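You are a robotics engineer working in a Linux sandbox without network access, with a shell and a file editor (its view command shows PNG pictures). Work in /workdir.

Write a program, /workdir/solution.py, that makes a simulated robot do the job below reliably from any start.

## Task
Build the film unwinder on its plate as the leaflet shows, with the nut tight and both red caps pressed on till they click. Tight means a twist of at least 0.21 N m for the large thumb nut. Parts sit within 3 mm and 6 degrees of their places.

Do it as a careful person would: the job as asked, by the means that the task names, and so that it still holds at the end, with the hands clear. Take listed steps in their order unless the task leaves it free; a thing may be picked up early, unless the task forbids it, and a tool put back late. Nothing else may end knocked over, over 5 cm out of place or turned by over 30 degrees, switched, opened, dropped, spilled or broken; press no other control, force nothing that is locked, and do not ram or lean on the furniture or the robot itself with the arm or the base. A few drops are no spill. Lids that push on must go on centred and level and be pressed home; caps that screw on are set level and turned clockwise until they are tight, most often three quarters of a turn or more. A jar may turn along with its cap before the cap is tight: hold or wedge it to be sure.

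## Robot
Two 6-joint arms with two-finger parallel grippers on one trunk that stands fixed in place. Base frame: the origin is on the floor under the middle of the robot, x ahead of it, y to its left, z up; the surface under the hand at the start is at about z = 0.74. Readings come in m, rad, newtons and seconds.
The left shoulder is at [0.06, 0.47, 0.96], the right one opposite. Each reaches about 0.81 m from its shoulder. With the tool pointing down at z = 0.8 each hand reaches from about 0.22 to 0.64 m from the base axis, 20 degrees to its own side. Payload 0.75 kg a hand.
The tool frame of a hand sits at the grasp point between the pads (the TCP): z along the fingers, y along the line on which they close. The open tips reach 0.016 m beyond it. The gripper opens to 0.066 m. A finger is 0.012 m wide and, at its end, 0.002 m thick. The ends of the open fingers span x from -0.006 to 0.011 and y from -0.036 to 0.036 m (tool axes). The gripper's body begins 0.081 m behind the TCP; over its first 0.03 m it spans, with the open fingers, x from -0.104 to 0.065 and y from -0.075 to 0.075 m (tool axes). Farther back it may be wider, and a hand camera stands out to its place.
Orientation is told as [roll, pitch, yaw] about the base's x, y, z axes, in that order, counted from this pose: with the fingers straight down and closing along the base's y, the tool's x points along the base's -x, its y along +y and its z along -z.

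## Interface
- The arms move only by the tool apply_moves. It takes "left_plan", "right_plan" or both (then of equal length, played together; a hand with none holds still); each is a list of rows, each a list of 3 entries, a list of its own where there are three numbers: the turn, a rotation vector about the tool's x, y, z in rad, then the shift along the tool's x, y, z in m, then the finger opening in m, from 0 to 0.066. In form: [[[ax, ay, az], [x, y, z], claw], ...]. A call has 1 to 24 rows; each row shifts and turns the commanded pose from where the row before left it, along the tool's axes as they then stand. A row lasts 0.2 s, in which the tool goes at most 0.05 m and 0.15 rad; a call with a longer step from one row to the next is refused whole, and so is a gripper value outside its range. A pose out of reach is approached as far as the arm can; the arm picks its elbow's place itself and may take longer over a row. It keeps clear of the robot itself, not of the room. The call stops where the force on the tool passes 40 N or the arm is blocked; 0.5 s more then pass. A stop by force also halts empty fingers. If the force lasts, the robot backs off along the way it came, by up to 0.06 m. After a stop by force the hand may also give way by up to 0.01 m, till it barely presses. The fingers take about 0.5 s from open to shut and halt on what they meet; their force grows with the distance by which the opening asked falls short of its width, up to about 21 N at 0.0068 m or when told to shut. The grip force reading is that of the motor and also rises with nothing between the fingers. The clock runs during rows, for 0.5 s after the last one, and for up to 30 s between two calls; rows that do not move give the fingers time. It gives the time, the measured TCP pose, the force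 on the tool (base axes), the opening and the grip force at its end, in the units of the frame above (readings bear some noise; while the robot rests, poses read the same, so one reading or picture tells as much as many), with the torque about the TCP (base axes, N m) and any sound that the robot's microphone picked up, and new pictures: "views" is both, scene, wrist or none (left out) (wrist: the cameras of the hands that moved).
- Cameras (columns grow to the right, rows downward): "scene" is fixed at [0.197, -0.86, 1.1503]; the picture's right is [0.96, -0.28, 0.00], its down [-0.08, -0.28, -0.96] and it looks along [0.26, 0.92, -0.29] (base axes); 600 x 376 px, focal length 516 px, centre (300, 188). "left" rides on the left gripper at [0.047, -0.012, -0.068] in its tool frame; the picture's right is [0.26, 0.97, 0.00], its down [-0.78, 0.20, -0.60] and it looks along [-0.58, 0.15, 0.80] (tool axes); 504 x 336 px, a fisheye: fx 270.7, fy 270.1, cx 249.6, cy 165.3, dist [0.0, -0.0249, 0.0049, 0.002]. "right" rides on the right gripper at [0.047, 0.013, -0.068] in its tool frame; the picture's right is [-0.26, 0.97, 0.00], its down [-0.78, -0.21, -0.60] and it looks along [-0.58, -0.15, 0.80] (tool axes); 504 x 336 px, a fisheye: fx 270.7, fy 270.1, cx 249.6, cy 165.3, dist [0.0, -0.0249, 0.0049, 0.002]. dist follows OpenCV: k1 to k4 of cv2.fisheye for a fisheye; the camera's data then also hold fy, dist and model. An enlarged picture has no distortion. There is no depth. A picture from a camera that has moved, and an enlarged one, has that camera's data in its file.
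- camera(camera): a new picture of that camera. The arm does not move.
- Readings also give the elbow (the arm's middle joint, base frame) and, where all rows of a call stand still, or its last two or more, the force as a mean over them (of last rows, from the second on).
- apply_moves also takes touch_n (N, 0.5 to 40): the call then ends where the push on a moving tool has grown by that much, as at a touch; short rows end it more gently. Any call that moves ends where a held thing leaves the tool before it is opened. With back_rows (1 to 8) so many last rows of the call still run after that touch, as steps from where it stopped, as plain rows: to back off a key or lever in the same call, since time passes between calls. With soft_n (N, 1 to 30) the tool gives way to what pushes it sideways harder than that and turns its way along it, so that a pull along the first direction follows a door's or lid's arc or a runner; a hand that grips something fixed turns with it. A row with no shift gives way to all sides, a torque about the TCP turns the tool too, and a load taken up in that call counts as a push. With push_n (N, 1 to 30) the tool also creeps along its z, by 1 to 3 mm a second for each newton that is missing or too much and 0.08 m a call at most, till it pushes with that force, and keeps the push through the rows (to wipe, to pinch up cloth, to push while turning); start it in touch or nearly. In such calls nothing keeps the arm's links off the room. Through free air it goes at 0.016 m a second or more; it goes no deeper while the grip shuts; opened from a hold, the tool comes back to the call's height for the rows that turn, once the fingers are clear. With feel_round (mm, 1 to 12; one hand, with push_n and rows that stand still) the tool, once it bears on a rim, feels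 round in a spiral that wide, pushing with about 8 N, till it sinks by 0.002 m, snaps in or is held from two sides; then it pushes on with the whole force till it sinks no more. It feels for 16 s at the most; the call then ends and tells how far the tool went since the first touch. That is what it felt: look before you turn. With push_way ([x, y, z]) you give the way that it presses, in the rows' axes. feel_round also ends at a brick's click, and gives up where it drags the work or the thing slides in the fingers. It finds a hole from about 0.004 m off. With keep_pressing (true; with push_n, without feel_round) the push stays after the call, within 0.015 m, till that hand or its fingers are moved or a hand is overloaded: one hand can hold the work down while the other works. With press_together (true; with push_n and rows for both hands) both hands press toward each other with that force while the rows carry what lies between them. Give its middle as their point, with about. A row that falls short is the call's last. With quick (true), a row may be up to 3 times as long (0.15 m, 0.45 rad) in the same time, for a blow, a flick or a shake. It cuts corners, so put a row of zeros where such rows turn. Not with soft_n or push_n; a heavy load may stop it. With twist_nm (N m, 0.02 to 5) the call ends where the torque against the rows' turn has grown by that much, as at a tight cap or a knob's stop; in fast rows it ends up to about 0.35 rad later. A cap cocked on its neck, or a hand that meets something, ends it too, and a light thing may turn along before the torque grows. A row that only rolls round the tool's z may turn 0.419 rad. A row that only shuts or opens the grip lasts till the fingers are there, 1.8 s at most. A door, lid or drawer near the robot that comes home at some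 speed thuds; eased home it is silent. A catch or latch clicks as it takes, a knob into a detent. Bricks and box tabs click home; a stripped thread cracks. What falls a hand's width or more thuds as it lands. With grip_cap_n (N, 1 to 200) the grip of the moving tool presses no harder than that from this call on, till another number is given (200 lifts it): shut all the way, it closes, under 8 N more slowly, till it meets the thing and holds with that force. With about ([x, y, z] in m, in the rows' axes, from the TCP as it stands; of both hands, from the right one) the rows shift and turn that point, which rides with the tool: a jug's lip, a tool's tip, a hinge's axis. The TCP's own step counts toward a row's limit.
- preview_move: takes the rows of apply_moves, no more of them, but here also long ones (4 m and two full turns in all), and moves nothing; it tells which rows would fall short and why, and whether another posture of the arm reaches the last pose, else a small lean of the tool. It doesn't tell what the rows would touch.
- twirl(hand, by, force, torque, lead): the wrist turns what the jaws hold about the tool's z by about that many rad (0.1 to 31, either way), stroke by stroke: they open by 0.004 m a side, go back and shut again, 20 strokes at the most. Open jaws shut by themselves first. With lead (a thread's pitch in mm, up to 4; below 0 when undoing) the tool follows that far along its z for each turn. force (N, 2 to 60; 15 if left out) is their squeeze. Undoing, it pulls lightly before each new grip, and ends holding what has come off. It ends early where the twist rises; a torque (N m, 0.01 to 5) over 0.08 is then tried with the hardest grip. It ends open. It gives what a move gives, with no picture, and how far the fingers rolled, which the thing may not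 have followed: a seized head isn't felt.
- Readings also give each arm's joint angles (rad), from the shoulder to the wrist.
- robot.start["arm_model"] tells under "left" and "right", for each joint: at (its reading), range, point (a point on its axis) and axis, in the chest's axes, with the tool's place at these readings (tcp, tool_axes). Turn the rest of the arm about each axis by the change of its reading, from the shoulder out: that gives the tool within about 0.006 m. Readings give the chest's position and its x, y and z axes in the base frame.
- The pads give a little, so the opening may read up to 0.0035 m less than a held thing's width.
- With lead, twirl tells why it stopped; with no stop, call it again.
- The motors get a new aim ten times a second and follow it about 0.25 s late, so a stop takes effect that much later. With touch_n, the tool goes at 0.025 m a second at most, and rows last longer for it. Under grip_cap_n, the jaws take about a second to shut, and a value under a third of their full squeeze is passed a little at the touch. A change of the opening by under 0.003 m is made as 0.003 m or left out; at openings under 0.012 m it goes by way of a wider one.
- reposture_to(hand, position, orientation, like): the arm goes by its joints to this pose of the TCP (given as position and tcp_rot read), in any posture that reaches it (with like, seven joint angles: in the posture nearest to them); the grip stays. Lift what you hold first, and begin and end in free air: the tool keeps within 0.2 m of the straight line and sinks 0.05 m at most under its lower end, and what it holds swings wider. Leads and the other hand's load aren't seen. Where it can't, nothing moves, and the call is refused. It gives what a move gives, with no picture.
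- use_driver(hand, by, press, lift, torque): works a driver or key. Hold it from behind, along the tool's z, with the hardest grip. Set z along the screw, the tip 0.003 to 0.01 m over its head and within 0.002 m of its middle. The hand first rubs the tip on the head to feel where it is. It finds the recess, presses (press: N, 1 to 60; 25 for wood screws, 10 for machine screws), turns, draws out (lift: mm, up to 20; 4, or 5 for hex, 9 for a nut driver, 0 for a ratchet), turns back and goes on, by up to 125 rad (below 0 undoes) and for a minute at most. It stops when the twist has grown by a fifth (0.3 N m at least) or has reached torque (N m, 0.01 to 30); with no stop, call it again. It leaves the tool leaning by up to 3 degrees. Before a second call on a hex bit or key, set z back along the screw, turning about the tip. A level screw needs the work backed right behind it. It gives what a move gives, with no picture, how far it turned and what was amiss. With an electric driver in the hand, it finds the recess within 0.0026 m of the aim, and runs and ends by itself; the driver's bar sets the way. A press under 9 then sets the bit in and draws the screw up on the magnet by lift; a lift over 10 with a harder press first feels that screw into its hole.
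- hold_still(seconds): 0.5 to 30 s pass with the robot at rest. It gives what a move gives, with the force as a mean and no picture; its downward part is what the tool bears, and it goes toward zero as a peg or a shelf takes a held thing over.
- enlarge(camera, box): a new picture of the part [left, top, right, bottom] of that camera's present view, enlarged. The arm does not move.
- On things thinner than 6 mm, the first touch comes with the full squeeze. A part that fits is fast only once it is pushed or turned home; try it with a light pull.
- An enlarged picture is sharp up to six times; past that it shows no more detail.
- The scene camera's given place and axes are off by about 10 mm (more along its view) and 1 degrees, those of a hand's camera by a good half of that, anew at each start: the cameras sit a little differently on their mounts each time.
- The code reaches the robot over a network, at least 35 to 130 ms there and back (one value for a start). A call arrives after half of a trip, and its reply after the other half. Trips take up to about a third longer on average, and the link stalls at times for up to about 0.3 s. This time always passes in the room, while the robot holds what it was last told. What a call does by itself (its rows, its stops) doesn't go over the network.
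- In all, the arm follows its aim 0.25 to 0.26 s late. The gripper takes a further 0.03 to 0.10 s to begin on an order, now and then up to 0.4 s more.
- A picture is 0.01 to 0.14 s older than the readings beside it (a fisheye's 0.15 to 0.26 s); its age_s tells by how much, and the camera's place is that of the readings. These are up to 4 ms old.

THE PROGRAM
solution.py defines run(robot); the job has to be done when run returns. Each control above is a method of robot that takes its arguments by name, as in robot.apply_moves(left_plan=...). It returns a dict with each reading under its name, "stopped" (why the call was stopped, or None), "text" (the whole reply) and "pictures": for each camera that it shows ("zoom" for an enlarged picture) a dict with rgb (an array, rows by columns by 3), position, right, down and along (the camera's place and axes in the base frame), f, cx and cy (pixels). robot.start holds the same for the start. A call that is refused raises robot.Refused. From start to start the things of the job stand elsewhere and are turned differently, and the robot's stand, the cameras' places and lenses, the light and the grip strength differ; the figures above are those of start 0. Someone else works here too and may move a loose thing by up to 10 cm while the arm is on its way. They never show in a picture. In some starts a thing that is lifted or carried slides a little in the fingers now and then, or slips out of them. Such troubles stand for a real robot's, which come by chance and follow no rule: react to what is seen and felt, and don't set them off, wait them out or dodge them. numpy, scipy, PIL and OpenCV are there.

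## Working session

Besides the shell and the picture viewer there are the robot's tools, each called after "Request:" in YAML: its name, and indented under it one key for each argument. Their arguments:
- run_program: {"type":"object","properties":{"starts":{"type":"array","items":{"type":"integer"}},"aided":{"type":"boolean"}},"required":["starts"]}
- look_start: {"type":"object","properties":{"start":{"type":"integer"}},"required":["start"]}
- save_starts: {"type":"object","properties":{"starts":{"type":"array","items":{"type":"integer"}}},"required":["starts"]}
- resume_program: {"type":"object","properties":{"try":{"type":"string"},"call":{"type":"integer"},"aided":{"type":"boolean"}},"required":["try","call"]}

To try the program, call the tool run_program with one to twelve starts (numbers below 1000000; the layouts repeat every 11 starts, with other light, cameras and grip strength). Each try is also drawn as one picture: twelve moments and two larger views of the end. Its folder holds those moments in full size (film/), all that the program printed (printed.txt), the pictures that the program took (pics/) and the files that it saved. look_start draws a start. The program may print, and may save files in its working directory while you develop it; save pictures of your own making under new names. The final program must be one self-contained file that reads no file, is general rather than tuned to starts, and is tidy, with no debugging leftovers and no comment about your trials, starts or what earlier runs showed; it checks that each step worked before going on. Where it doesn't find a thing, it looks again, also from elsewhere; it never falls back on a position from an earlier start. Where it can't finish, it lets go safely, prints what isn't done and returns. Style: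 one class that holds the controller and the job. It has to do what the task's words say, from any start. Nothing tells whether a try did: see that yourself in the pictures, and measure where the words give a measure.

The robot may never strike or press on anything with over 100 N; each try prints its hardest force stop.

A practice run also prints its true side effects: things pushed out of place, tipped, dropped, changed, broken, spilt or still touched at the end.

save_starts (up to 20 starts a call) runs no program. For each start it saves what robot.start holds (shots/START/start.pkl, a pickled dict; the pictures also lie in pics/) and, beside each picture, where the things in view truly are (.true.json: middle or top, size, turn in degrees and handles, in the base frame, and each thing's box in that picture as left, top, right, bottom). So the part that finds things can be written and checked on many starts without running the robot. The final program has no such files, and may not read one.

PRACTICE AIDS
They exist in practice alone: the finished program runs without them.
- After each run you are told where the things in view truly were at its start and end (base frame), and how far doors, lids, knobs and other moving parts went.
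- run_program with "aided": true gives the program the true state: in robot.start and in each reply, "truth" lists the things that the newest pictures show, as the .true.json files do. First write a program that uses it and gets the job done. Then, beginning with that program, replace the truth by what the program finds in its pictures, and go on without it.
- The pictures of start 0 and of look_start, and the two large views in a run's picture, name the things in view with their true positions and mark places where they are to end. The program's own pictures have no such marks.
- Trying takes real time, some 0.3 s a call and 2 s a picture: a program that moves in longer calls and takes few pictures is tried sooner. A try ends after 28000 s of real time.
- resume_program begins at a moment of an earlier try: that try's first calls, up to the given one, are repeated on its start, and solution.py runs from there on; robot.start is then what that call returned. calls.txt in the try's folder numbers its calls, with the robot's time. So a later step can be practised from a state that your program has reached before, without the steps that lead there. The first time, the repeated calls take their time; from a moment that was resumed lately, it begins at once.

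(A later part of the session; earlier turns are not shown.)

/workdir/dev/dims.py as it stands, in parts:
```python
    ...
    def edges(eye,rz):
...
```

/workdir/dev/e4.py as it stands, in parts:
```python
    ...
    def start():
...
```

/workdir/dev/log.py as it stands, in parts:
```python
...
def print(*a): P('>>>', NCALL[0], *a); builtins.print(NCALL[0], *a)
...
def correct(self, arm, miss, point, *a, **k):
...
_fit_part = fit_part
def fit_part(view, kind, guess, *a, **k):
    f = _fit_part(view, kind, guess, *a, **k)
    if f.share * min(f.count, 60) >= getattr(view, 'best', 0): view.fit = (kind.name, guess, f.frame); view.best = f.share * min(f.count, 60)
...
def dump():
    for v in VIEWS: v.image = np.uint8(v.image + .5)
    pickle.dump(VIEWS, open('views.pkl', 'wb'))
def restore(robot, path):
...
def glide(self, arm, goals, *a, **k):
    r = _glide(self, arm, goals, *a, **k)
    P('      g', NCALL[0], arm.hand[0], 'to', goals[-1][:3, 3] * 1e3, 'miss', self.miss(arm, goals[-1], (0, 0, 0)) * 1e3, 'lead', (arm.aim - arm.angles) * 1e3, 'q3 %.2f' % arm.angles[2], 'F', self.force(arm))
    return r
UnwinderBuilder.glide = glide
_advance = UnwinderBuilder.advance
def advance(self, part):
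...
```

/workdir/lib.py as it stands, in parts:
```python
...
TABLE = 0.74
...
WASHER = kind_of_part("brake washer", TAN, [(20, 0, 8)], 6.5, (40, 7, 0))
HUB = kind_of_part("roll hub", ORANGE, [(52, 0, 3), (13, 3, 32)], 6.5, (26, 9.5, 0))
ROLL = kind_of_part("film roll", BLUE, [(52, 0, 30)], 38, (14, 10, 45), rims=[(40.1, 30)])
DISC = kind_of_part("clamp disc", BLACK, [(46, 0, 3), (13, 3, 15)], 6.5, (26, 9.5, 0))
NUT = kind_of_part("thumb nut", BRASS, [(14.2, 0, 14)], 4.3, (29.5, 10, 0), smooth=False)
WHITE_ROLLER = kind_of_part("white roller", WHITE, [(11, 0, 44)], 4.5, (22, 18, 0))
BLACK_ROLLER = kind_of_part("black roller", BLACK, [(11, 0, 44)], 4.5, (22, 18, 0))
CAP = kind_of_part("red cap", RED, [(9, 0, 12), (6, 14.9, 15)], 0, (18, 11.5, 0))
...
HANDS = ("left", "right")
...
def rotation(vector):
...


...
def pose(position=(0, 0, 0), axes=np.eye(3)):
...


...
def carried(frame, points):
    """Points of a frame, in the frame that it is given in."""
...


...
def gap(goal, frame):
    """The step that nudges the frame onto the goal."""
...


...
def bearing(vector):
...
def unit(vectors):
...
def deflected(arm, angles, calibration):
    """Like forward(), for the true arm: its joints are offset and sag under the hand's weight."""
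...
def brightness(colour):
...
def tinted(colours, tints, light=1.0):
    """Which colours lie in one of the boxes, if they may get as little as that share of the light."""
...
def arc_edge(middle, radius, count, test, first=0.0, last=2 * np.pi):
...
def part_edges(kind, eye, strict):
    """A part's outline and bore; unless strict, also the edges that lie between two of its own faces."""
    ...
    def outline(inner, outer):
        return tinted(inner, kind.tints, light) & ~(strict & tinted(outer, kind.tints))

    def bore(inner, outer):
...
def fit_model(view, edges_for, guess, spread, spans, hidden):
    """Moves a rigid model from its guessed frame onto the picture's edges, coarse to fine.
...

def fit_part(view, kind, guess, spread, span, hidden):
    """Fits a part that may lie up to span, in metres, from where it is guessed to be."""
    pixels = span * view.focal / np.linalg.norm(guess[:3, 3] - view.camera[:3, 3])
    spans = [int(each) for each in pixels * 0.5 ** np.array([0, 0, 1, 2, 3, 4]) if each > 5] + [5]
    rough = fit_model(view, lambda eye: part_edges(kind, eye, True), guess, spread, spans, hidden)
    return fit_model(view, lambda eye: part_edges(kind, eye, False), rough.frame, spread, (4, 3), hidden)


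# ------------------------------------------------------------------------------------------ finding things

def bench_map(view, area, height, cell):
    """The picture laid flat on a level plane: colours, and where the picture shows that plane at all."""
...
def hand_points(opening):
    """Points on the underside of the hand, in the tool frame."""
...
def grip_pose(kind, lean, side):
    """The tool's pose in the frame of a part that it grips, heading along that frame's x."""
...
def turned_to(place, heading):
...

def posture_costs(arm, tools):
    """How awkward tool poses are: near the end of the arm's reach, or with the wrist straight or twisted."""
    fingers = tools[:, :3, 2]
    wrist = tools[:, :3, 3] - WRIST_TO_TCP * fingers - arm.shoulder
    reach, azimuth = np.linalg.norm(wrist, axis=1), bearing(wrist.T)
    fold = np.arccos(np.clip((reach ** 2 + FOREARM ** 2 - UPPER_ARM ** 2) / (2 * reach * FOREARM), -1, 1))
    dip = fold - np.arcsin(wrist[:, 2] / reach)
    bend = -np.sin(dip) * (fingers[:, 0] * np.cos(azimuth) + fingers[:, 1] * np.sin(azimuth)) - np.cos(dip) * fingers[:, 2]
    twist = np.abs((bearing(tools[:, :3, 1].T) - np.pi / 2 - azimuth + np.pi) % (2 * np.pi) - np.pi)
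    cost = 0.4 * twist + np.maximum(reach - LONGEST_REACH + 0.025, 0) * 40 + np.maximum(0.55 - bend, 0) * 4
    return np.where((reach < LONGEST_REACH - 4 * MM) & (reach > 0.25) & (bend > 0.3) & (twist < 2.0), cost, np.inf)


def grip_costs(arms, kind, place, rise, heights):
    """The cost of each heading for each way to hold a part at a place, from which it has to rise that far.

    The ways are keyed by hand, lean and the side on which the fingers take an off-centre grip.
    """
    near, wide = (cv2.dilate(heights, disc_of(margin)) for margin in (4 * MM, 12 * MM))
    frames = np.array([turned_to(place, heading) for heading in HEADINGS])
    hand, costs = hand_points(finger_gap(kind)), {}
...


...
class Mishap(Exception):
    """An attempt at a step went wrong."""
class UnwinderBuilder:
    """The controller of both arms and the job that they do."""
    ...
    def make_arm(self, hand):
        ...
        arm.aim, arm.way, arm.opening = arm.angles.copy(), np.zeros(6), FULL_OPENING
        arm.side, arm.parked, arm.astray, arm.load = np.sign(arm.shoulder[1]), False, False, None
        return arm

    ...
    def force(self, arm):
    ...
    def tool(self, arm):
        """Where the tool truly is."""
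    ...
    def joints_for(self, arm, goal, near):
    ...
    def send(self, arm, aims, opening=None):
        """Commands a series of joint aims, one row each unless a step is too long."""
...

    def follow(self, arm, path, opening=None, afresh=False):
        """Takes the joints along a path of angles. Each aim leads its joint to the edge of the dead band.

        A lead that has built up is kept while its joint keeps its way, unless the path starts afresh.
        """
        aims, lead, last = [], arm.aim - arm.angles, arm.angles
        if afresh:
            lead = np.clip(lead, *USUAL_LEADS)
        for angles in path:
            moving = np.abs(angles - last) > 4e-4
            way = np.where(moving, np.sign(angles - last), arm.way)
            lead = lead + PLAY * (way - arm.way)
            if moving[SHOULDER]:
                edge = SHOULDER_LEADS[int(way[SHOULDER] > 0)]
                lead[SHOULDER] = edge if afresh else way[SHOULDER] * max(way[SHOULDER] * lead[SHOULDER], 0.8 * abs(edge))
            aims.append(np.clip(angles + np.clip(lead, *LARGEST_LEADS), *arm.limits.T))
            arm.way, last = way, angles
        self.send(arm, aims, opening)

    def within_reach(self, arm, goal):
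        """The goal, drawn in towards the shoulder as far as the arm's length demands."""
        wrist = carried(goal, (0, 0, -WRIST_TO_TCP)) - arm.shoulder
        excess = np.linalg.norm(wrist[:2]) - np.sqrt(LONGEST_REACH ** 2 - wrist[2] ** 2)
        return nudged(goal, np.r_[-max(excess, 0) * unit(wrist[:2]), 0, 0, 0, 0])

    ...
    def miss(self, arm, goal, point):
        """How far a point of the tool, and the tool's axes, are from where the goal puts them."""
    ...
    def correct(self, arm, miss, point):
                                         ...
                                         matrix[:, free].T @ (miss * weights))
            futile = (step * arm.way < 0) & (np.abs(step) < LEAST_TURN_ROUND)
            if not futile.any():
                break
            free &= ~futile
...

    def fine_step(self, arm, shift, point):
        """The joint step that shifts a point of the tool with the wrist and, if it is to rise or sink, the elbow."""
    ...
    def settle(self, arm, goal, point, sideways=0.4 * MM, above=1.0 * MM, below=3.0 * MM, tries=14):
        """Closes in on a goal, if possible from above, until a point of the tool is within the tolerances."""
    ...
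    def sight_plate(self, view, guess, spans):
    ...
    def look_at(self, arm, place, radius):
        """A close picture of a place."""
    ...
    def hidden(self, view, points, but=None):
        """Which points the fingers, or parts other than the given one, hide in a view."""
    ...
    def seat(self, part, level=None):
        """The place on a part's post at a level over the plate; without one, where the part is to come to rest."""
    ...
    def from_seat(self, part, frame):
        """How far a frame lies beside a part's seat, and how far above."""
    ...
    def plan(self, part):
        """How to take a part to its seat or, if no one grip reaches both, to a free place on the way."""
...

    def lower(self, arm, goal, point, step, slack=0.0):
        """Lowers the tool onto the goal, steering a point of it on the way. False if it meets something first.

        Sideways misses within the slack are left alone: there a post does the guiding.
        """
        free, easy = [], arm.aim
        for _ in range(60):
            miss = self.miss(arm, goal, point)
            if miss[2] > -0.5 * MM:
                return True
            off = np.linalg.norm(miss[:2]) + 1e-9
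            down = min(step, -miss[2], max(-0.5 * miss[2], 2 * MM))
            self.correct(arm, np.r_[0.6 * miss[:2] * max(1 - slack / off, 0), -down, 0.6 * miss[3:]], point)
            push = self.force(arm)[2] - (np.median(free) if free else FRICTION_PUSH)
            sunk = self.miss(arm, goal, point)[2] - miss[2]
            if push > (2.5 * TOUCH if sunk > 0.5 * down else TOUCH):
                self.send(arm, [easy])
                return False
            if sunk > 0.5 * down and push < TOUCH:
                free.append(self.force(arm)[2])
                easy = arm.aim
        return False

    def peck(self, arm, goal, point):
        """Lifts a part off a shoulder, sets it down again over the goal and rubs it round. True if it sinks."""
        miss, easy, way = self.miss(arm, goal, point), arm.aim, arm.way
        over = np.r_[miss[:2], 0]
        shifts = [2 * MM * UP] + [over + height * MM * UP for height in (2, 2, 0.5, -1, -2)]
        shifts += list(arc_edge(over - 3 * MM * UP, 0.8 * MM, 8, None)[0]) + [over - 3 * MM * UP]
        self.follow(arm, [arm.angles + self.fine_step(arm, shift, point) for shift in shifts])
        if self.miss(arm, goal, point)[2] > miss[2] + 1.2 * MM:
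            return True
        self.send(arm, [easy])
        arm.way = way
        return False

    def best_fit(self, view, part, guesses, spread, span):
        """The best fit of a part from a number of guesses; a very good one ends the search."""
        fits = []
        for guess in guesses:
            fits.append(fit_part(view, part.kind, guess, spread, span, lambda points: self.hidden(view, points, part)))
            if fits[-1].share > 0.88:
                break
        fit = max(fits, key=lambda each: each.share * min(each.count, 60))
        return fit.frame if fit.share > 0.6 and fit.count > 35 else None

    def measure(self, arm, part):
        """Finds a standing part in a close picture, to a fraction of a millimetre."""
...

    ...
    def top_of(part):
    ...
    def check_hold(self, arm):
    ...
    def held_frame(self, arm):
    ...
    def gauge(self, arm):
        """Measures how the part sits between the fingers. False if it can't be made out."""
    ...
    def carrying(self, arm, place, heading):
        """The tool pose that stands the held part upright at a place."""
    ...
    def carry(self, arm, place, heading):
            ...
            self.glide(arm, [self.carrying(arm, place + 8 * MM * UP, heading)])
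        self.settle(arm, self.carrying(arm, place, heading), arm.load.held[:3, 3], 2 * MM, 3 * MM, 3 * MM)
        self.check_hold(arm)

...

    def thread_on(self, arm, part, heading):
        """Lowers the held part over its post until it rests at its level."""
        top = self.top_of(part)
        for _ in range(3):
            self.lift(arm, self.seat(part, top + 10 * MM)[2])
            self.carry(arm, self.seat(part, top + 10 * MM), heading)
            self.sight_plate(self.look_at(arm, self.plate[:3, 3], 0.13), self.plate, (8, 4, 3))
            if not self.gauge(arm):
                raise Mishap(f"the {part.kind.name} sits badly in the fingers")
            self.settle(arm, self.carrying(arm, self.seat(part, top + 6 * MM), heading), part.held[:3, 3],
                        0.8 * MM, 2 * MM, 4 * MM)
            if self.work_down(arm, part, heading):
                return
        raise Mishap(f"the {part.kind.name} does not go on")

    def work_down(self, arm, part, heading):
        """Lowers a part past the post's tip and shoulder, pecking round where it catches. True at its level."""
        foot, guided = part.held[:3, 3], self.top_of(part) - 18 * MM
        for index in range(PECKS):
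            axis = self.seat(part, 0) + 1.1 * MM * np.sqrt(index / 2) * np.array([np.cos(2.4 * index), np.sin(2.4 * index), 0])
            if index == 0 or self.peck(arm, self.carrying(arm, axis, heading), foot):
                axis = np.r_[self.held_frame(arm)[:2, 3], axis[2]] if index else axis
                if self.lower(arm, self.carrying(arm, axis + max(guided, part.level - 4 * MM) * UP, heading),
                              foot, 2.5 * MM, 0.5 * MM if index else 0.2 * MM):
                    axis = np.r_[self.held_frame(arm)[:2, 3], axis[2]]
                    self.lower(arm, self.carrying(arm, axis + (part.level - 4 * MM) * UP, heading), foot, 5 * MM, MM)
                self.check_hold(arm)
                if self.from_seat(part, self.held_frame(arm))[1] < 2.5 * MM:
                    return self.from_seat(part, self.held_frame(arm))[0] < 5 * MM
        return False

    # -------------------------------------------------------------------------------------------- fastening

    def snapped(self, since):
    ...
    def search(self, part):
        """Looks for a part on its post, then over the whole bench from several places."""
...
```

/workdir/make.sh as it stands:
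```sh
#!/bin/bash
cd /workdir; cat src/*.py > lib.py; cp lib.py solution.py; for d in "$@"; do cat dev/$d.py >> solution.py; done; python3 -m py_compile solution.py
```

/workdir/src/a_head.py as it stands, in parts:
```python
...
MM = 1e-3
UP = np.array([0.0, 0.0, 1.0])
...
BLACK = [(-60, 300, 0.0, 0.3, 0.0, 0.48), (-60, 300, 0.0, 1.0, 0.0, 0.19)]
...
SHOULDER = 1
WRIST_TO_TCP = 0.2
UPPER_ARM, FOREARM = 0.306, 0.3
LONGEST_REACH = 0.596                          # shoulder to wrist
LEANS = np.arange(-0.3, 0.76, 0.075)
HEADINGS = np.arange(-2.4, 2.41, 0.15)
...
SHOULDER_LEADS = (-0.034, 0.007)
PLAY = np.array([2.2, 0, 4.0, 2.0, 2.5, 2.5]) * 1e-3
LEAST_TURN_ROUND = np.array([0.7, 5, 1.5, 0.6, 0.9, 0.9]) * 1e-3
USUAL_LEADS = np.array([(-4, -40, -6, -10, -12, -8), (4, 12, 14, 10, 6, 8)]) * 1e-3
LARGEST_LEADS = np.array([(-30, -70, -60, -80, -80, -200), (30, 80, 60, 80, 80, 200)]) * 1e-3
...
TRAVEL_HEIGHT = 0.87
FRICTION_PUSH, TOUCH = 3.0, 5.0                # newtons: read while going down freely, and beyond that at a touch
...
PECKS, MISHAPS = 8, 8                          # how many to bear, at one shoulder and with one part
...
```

```bash
cd /workdir && cat > dev/q.py <<'EOF'
import sys, pickle; sys.path.insert(0, '/workdir')
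from lib import *
np.set_printoptions(linewidth=200, suppress=True, precision=3)
K = {k.name: k for k in (WASHER, HUB, ROLL, DISC, NUT, WHITE_ROLLER, BLACK_ROLLER, CAP)}
def load(path):
    b = UnwinderBuilder.__new__(UnwinderBuilder); vars(b).update(pickle.load(open('/workdir/runs/' + path, 'rb')))
    for p in b.parts: p.kind = K[p.kind.name]
    return b
EOF
python3 - <<'EOF'
import sys; sys.path.insert(0,'/workdir/dev')
from q import *
b = load('023_start25/at69.pkl'); arm = b.arms['right']; print(arm.limits.T, arm.calibration[:11], b.arms['left'].calibration[:11])
for hand in HANDS:
  arm = b.arms[hand]; P = np.array([.633,-.017,.741]); h = bearing(P - arm.shoulder)
  for lean in (.6,.675,.75,.825,.9):
    g = turned_to(P, h) @ grip_pose(WASHER, lean, 0)
    q = b.joints_for(arm, g, np.array([h-arm.rest[0]*0,1.0,.8,0,.8,0])*[0,1,1,1,1,1]+[arm.rest[0],0,0,0,0,0]); w = carried(g,(0,0,-.2))-arm.shoulder
    print(hand, lean, q, 'reach %.3f'%np.linalg.norm(w), 'lowest', carried(g, hand_points(.056))[48:,2].min()-TABLE, gap(g, deflected(arm,q,arm.calibration)[0])[:3])
EOF
```

```text
[[-3.054 -1.815  0.035 -3.054 -1.833 -3.054]
 [ 3.054  1.222  3.107  3.054  2.199  3.054]] [-0.001  0.022 -0.006 -0.051  0.026  0.082 -0.022 -0.006  0.018  0.008 -0.   ] [ 0.004  0.015 -0.016  0.019 -0.018  0.005 -0.015  0.008  0.02  -0.004 -0.   ]
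left 0.6 [ 0.701  1.431  0.2   -0.019  0.937 -0.006] reach 0.635 lowest 0.03838346613933097 [ 0.022 -0.019 -0.002]
left 0.675 [ 0.701  1.397  0.301 -0.019  0.795 -0.006] reach 0.622 lowest 0.031132289366460175 [ 0.013 -0.011 -0.001]
left 0.75 [ 0.701  1.32   0.494 -0.019  0.605 -0.006] reach 0.611 lowest 0.023717320265155495 [ 0.009 -0.007 -0.001]
left 0.825 [ 0.701  1.353  0.468 -0.019  0.522 -0.006] reach 0.600 lowest 0.01618024848908939 [ 0. -0. -0.]
left 0.9 [ 0.701  1.288  0.644 -0.019  0.337 -0.006] reach 0.591 lowest 0.008563450197589195 [-0.  0. -0.]
right 0.6 [ 0.67   1.416  0.224  0.052  0.876 -0.083] reach 0.613 lowest 0.03838346613933097 [ 0.006  0.005 -0.001]
right 0.675 [ 0.67   1.318  0.457  0.052  0.667 -0.083] reach 0.601 lowest 0.031132289366460175 [-0. -0. -0.]
right 0.75 [ 0.67   1.232  0.668  0.051  0.467 -0.083] reach 0.589 lowest 0.023717320265155495 [0. 0. 0.]
right 0.825 [ 0.67   1.188  0.798  0.051  0.305 -0.083] reach 0.579 lowest 0.01618024848908939 [0. 0. 0.]
right 0.9 [ 0.67   1.164  0.893  0.051  0.159 -0.083] reach 0.570 lowest 0.008563450197589195 [-0. -0. -0.]
```

```bash
cd /workdir && cat > ed.py <<'EOF'
"""Helper for edits: rep(file, old, new) insists on exactly one match; cut(file, start, end, new) replaces a span."""
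def rep(f, old, new):
    p = f'/workdir/src/{f}.py' if '/' not in f else f; s = open(p).read(); assert s.count(old) == 1, (f, s.count(old), old); open(p, 'w').write(s.replace(old, new))
def cut(f, start, end, new):
    p = f'/workdir/src/{f}.py' if '/' not in f else f; s = open(p).read(); assert s.count(start) == 1, (f, s.count(start), start)
    i = s.index(start); j = s.index(end, i + 1) if end else len(s); open(p, 'w').write(s[:i] + new + s[j:])
EOF
python3 - <<'EOF'
from ed import *
rep('a_head', "LEANS = np.arange(-0.3, 0.76, 0.075)", "LEANS = np.arange(-0.3, 0.91, 0.075)")
cut('e_plan', "def posture_costs(", "def grip_costs(", '''def posture_costs(arm, tools):
    """How awkward tool poses are: near the end of the arm's reach, or with the wrist straight or twisted."""
    fingers = tools[:, :3, 2]
    wrist = tools[:, :3, 3] - WRIST_TO_TCP * fingers - arm.shoulder
    reach, azimuth = np.linalg.norm(wrist, axis=1), bearing(wrist.T)
    fold, lift = (np.arccos(np.clip((reach ** 2 + near ** 2 - far ** 2) / (2 * reach * near), -1, 1))
                  for near, far in ((FOREARM, UPPER_ARM), (UPPER_ARM, FOREARM)))
    rise = np.arcsin(wrist[:, 2] / reach)
    dip = fold - rise
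    bend = -np.sin(dip) * (fingers[:, 0] * np.cos(azimuth) + fingers[:, 1] * np.sin(azimuth)) - np.cos(dip) * fingers[:, 2]
    twist = np.abs((bearing(tools[:, :3, 1].T) - np.pi / 2 - azimuth + np.pi) % (2 * np.pi) - np.pi)
    lowest = deflected(arm, np.r_[0, arm.limits[SHOULDER, 1], 0.7, 0, 0.5, 0], arm.calibration)[2]
    spare = rise + lift - np.arcsin(unit(lowest[SHOULDER + 1] - lowest[SHOULDER])[2])
    cost = (0.4 * twist + np.maximum(reach - LONGEST_REACH + 0.025, 0) * 40 + np.maximum(0.55 - bend, 0) * 4
            + np.maximum(0.07 - spare, 0) * 40)
    possible = (reach < LONGEST_REACH - 4 * MM) & (reach > 0.25) & (bend > 0.14) & (twist < 2.0) & (spare > 0.015)
    return np.where(possible, cost, np.inf)


''')
rep('f_ctrl', '''            futile = (step * arm.way < 0) & (np.abs(step) < LEAST_TURN_ROUND)
''', '''            futile = (step * arm.way < 0) & (np.abs(step) < LEAST_TURN_ROUND)
            futile[SHOULDER] &= abs(miss[2]) < 1.4 * MM
''')
rep('f_ctrl', "arm.side, arm.parked,", "arm.edges, arm.touch = list(SHOULDER_LEADS), None\n        arm.side, arm.parked,")
cut('f_ctrl', "    def follow(", "    def within_reach(", '''    def follow(self, arm, path, opening=None, afresh=False):
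        """Takes the joints along a path of angles. Each aim leads its joint to the edge of the dead band.

        A lead that has built up is kept while its joint keeps its way, unless the path starts afresh.
        Where the shoulder's edges lie is learnt from free moves near the bench.
        """
        aims, lead, first, last = [], arm.aim - arm.angles, arm.angles, arm.angles
        if afresh:
            lead = np.clip(lead, *USUAL_LEADS)
        for angles in path:
            moving = np.abs(angles - last) > 4e-4
            way = np.where(moving, np.sign(angles - last), arm.way)
            lead = lead + PLAY * (way - arm.way)
            down = way[SHOULDER]
            if moving[SHOULDER] and (afresh or down != arm.way[SHOULDER]):
                lead[SHOULDER] = arm.edges[int(down > 0)] - (0 if afresh else 0.003 * down)
            aims.append(np.clip(angles + np.clip(lead, *LARGEST_LEADS), *arm.limits.T))
            arm.way, last = way, angles
        self.send(arm, aims, opening)
        free = abs(self.force(arm)[2]) < FRICTION_PUSH + TOUCH and self.tool(arm)[2, 3] < TRAVEL_HEIGHT + 0.02
        if free and moving[SHOULDER] and down * (arm.angles - first)[SHOULDER] > 0.004:
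            arm.edges[int(down > 0)] += 0.35 * ((arm.aim - arm.angles)[SHOULDER] - arm.edges[int(down > 0)])

''')
cut('h_hand', "    def lower(", "    def best_fit(", '''    def lower(self, arm, goal, point, step, slack=0.0):
        """Lowers the tool onto the goal, steering a point of it on the way. False if it meets something first.

        Sideways misses within the slack are left alone: there a post does the guiding.
        The lowest pose is kept as the arm's touch.
        """
        free, easy = [FRICTION_PUSH] * 2, arm.aim
        for _ in range(40):
            miss, arm.touch = self.miss(arm, goal, point), self.tool(arm)
            if miss[2] > -0.5 * MM:
                return True
            off = np.linalg.norm(miss[:2]) + 1e-9
            down = min(step, max(-0.5 * miss[2], 1.5 * MM))
            self.correct(arm, np.r_[0.6 * miss[:2] * max(1 - slack / off, 0), -down, 0.6 * miss[3:]], point)
            push = self.force(arm)[2] - np.median(free)
            sank = self.miss(arm, goal, point)[2] - miss[2] > 0.5 * down
            if push > (2.5 * TOUCH if sank else TOUCH):
                break
            if sank and push < TOUCH:
                free.append(self.force(arm)[2])
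                easy = arm.aim
        arm.touch = self.tool(arm)
        self.send(arm, [easy])
        return False

    def peck(self, arm, goal, point):
        """Lifts a part off what it touched, sets it down again over the goal and rubs it round. True if it sinks."""
        easy, way, level = arm.aim, arm.way, carried(arm.touch, point)[2]
        over = np.r_[self.miss(arm, goal, point)[:2], level - carried(self.tool(arm), point)[2]]
        shifts = [(over[2] + 3 * MM) * UP] + [over + height * MM * UP for height in (3, 3, 1, -1, -2)]
        shifts += list(arc_edge(over - 3 * MM * UP, 0.9 * MM, 8, None)[0]) + [over - 3 * MM * UP]
        self.follow(arm, [arm.angles + self.fine_step(arm, shift, point) for shift in shifts])
        if carried(self.tool(arm), point)[2] < level - 1.2 * MM:
            return True
        self.send(arm, [easy])
        arm.way = way
        return False

''')
cut('h_hand', "    def best_fit(", "    def measure(", '''    def best_fit(self, view, part, guesses, spread, span):
        """The best fit of a part from a number of guesses; a very good one ends the search."""
        fits = []
        for guess, reach in [(guess, reach) for guess in guesses for reach in (span, 0)]:
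            fits.append(fit_part(view, part.kind, guess, spread, reach, lambda points: self.hidden(view, points, part)))
            if fits[-1].share > 0.83:
                break
        fit = max(fits, key=lambda each: each.share * min(each.count, 60))
        return fit.frame if fit.share > 0.6 and fit.count > 35 else None

''')
cut('c_edges', "def fit_part(", None, '''def fit_part(view, kind, guess, spread, span, hidden):
    """Fits a part that may lie up to span, in metres, from where it is guessed to be.

    Without a span the guess is taken to be close, and all the part's edges are used from the start.
    """
    scale = view.focal / np.linalg.norm(guess[:3, 3] - view.camera[:3, 3])
    spans = [int(each) for each in (span or 1.5 * MM) * scale * 0.5 ** np.array([0, 0, 1, 2, 3, 4]) if each > 5] + [5]
    rough = fit_model(view, lambda eye: part_edges(kind, eye, span > 0), guess, spread, spans, hidden)
    return fit_model(view, lambda eye: part_edges(kind, eye, False), rough.frame, spread, (4, 3), hidden)

''')
rep('c_edges', '''        return tinted(inner, kind.tints, light) & ~(strict & tinted(outer, kind.tints))
''', '''        alike = tinted(outer, kind.tints) & ~((kind.tints is BLACK) & (brightness(outer) > 2 * brightness(inner) + 25))
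        return tinted(inner, kind.tints, light) & ~(strict & alike)
''')
cut('h_hand', "    def thread_on(", None, '''    def thread_on(self, arm, part, heading):
        """Lowers the held part over its post until it rests at its level."""
        hover = self.top_of(part) + 13 * MM
        for _ in range(3):
            self.lift(arm, self.seat(part, hover)[2])
            self.carry(arm, self.seat(part, hover), heading)
            self.sight_plate(self.look_at(arm, self.plate[:3, 3], 0.13), self.plate, (8, 4, 3))
            if not self.gauge(arm):
                raise Mishap(f"the {part.kind.name} sits badly in the fingers")
            self.settle(arm, self.carrying(arm, self.seat(part, hover), heading), part.held[:3, 3], MM, 10 * MM, 7 * MM, 6)
            if self.work_down(arm, part, heading):
                return
        raise Mishap(f"the {part.kind.name} does not go on")

    def work_down(self, arm, part, heading):
        """Lowers a part past the post's tip and shoulder, pecking round where it catches. True at its level."""
        foot, deepest = part.held[:3, 3], part.level - 4 * MM
        guided = max(self.top_of(part) - 18 * MM, deepest)

        def over(axis, level):
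            return self.carrying(arm, np.r_[axis[:2], self.plate[2, 3] + level], heading)

        for index in range(PECKS):
            axis = self.seat(part) + rotation(2.4 * index * UP) @ (0.8 * MM * np.sqrt(max(index - 1, 0)), 0, 0)
            if index == 0 or self.peck(arm, over(axis, 0), foot):
                if self.lower(arm, over(axis, guided), foot, 2.5 * MM, 0.2 * MM):
                    self.lower(arm, over(self.held_frame(arm)[:3, 3], deepest), foot, 5 * MM, MM)
                self.check_hold(arm)
                beside, above = self.from_seat(part, arm.touch @ part.held)
                if above < (5 if part.kind is CAP else 2.5) * MM:
                    return beside < 5 * MM
        return False
''')
rep('h_hand', "arm.load.held[:3, 3], 2 * MM, 3 * MM, 3 * MM)", "arm.load.held[:3, 3], 2 * MM, 4 * MM, 5 * MM)")
rep('/workdir/dev/log.py', "_advance = UnwinderBuilder.advance", '''_best_fit = UnwinderBuilder.best_fit
def best_fit(self, view, part, guesses, spread, span):
    view.task = dict(kind=part.kind.name, guesses=guesses, spread=spread, span=span, others=[(p.kind.name, view.tool @ p.held if p is view.arm.load else p.frame) for p in self.parts if p is not part and p.frame is not None], seat=self.seat(part), held=part is view.arm.load)
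    return _best_fit(self, view, part, guesses, spread, span)
UnwinderBuilder.best_fit = best_fit
_advance = UnwinderBuilder.advance''')
rep('/workdir/dev/log.py', "'q3 %.2f' % arm.angles[2], 'F', self.force(arm))", "'q3 %.2f' % arm.angles[2], 'F', self.force(arm), 'edges', np.array(arm.edges) * 1e3)")
rep('/workdir/dev/log.py', "    for v in VIEWS: v.image = np.uint8(v.image + .5)\n", "    for v in VIEWS: v.image = np.uint8(v.image + .5); v.covers = [SimpleNamespace(kind=p.kind, frame=p.frame) for p in v.covers]\n")
EOF
./make.sh log; python3 - <<'EOF'
import sys; sys.path.insert(0,'/workdir/dev')
from q import *
import time
b = load('023_start25/at69.pkl'); p = b.parts[0]
for xy in ((.633,-.017),(.64,0),(.65,0),(.63,.03)):
  for i in (0,4,7):
    p = b.parts[i]; old = p.frame; p.frame = pose((*xy,.74)); t=time.time()
    try: print(xy, p.kind.name, {k:(np.round(v,2) if v is not None and not isinstance(v,str) else v) for k,v in vars(b.plan(p)).items()}, '%.1fs'%(time.time()-t))
    except Mishap as e: print(xy, e)
    p.frame = old
EOF
```

```text
(0.633, -0.017) brake washer {'hand': 'right', 'lean': np.float64(0.9), 'side': np.int64(0), 'cost': np.float64(5.59), 'taking': np.float64(0.6), 'leaving': np.float64(-0.3), 'stop': None} 0.1s
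(0.633, -0.017) thumb nut {'hand': 'right', 'lean': np.float64(0.9), 'side': np.int64(0), 'cost': np.float64(16.14), 'taking': np.float64(0.6), 'leaving': np.float64(-0.3), 'stop': array([ 0.37, -0.04,  0.74])} 1.2s
(0.633, -0.017) red cap {'hand': 'right', 'lean': np.float64(0.9), 'side': np.int64(0), 'cost': np.float64(11.56), 'taking': np.float64(0.6), 'leaving': np.float64(1.95), 'stop': None} 1.2s
(0.64, 0) the brake washer is out of reach
(0.64, 0) the thumb nut is out of reach
(0.64, 0) the red cap is out of reach
(0.65, 0) the brake washer is out of reach
(0.65, 0) the thumb nut is out of reach
(0.65, 0) the red cap is out of reach
(0.63, 0.03) brake washer {'hand': 'left', 'lean': np.float64(0.83), 'side': np.int64(0), 'cost': np.float64(4.14), 'taking': np.float64(-0.6), 'leaving': np.float64(-0.0), 'stop': None} 0.1s
(0.63, 0.03) thumb nut {'hand': 'left', 'lean': np.float64(0.75), 'side': np.int64(0), 'cost': np.float64(4.59), 'taking': np.float64(-0.6), 'leaving': np.float64(-0.9), 'stop': None} 0.1s
(0.63, 0.03) red cap {'hand': 'left', 'lean': np.float64(0.9), 'side': np.int64(0), 'cost': np.float64(4.98), 'taking': np.float64(-0.9), 'leaving': np.float64(-0.75), 'stop': None} 0.1s
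```

```bash
cd /workdir && ls && ls dev src runs | head -100 && wc -l src/*.py && cat make.sh && ls dev/resume.txt
```

```text
L.sh
__pycache__
bak
dev
ed.py
lib.py
make.sh
mont.py
pics
runs
shots
solution.py
src
start0
t1.py
v
dev:
arm0.py
base.py
cams.pkl
cams2.pkl
cams3.pkl
col.py
d1.py
dims.py
e1.py
e2.py
e3.py
e4.py
edge0.py
fing.py
fit0.py
fit1.py
fit2.py
fit3.py
h1.py
h2.py
h3.py
h4.py
j1.py
j2.py
j3.py
j4.py
j5.py
kin0.py
kin1.py
log.py
p1.py
p2.py
plot.py
q.py
show.py
t_find.py
t_fit.py
t_lead.py
t_plan.py

runs:
002_start0
003_start0
004_start0
004_start11
005_start0
005_start11
006_start0
007_start0
008_start0
008_start3
009_start12
009_start13
009_start15
009_start16
009_start17
009_start18
009_start19
009_start20
009_start21
010_start15
011_start0
012_start0
012_start3
013_start3
014_start3
015_start3
016_start3
017_start3
018_start3
019_start3
020_start3
021_start3
022_start3
023_start22
023_start23
023_start24
023_start25
023_start26
023_start27

src:
a_head.py
b_geom.py
c_edges.py
d_maps.py
e_plan.py
f_ctrl.py
g_job.py
h_hand.py
i_fast.py
  105 src/a_head.py
   99 src/b_geom.py
  240 src/c_edges.py
  100 src/d_maps.py
  117 src/e_plan.py
  306 src/f_ctrl.py
  152 src/g_job.py
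  232 src/h_hand.py
  169 src/i_fast.py
 1520 total
#!/bin/bash
cd /workdir; cat src/*.py > lib.py; cp lib.py solution.py; for d in "$@"; do cat dev/$d.py >> solution.py; done; python3 -m py_compile solution.pyls: cannot access 'dev/resume.txt': No such file or directory
```

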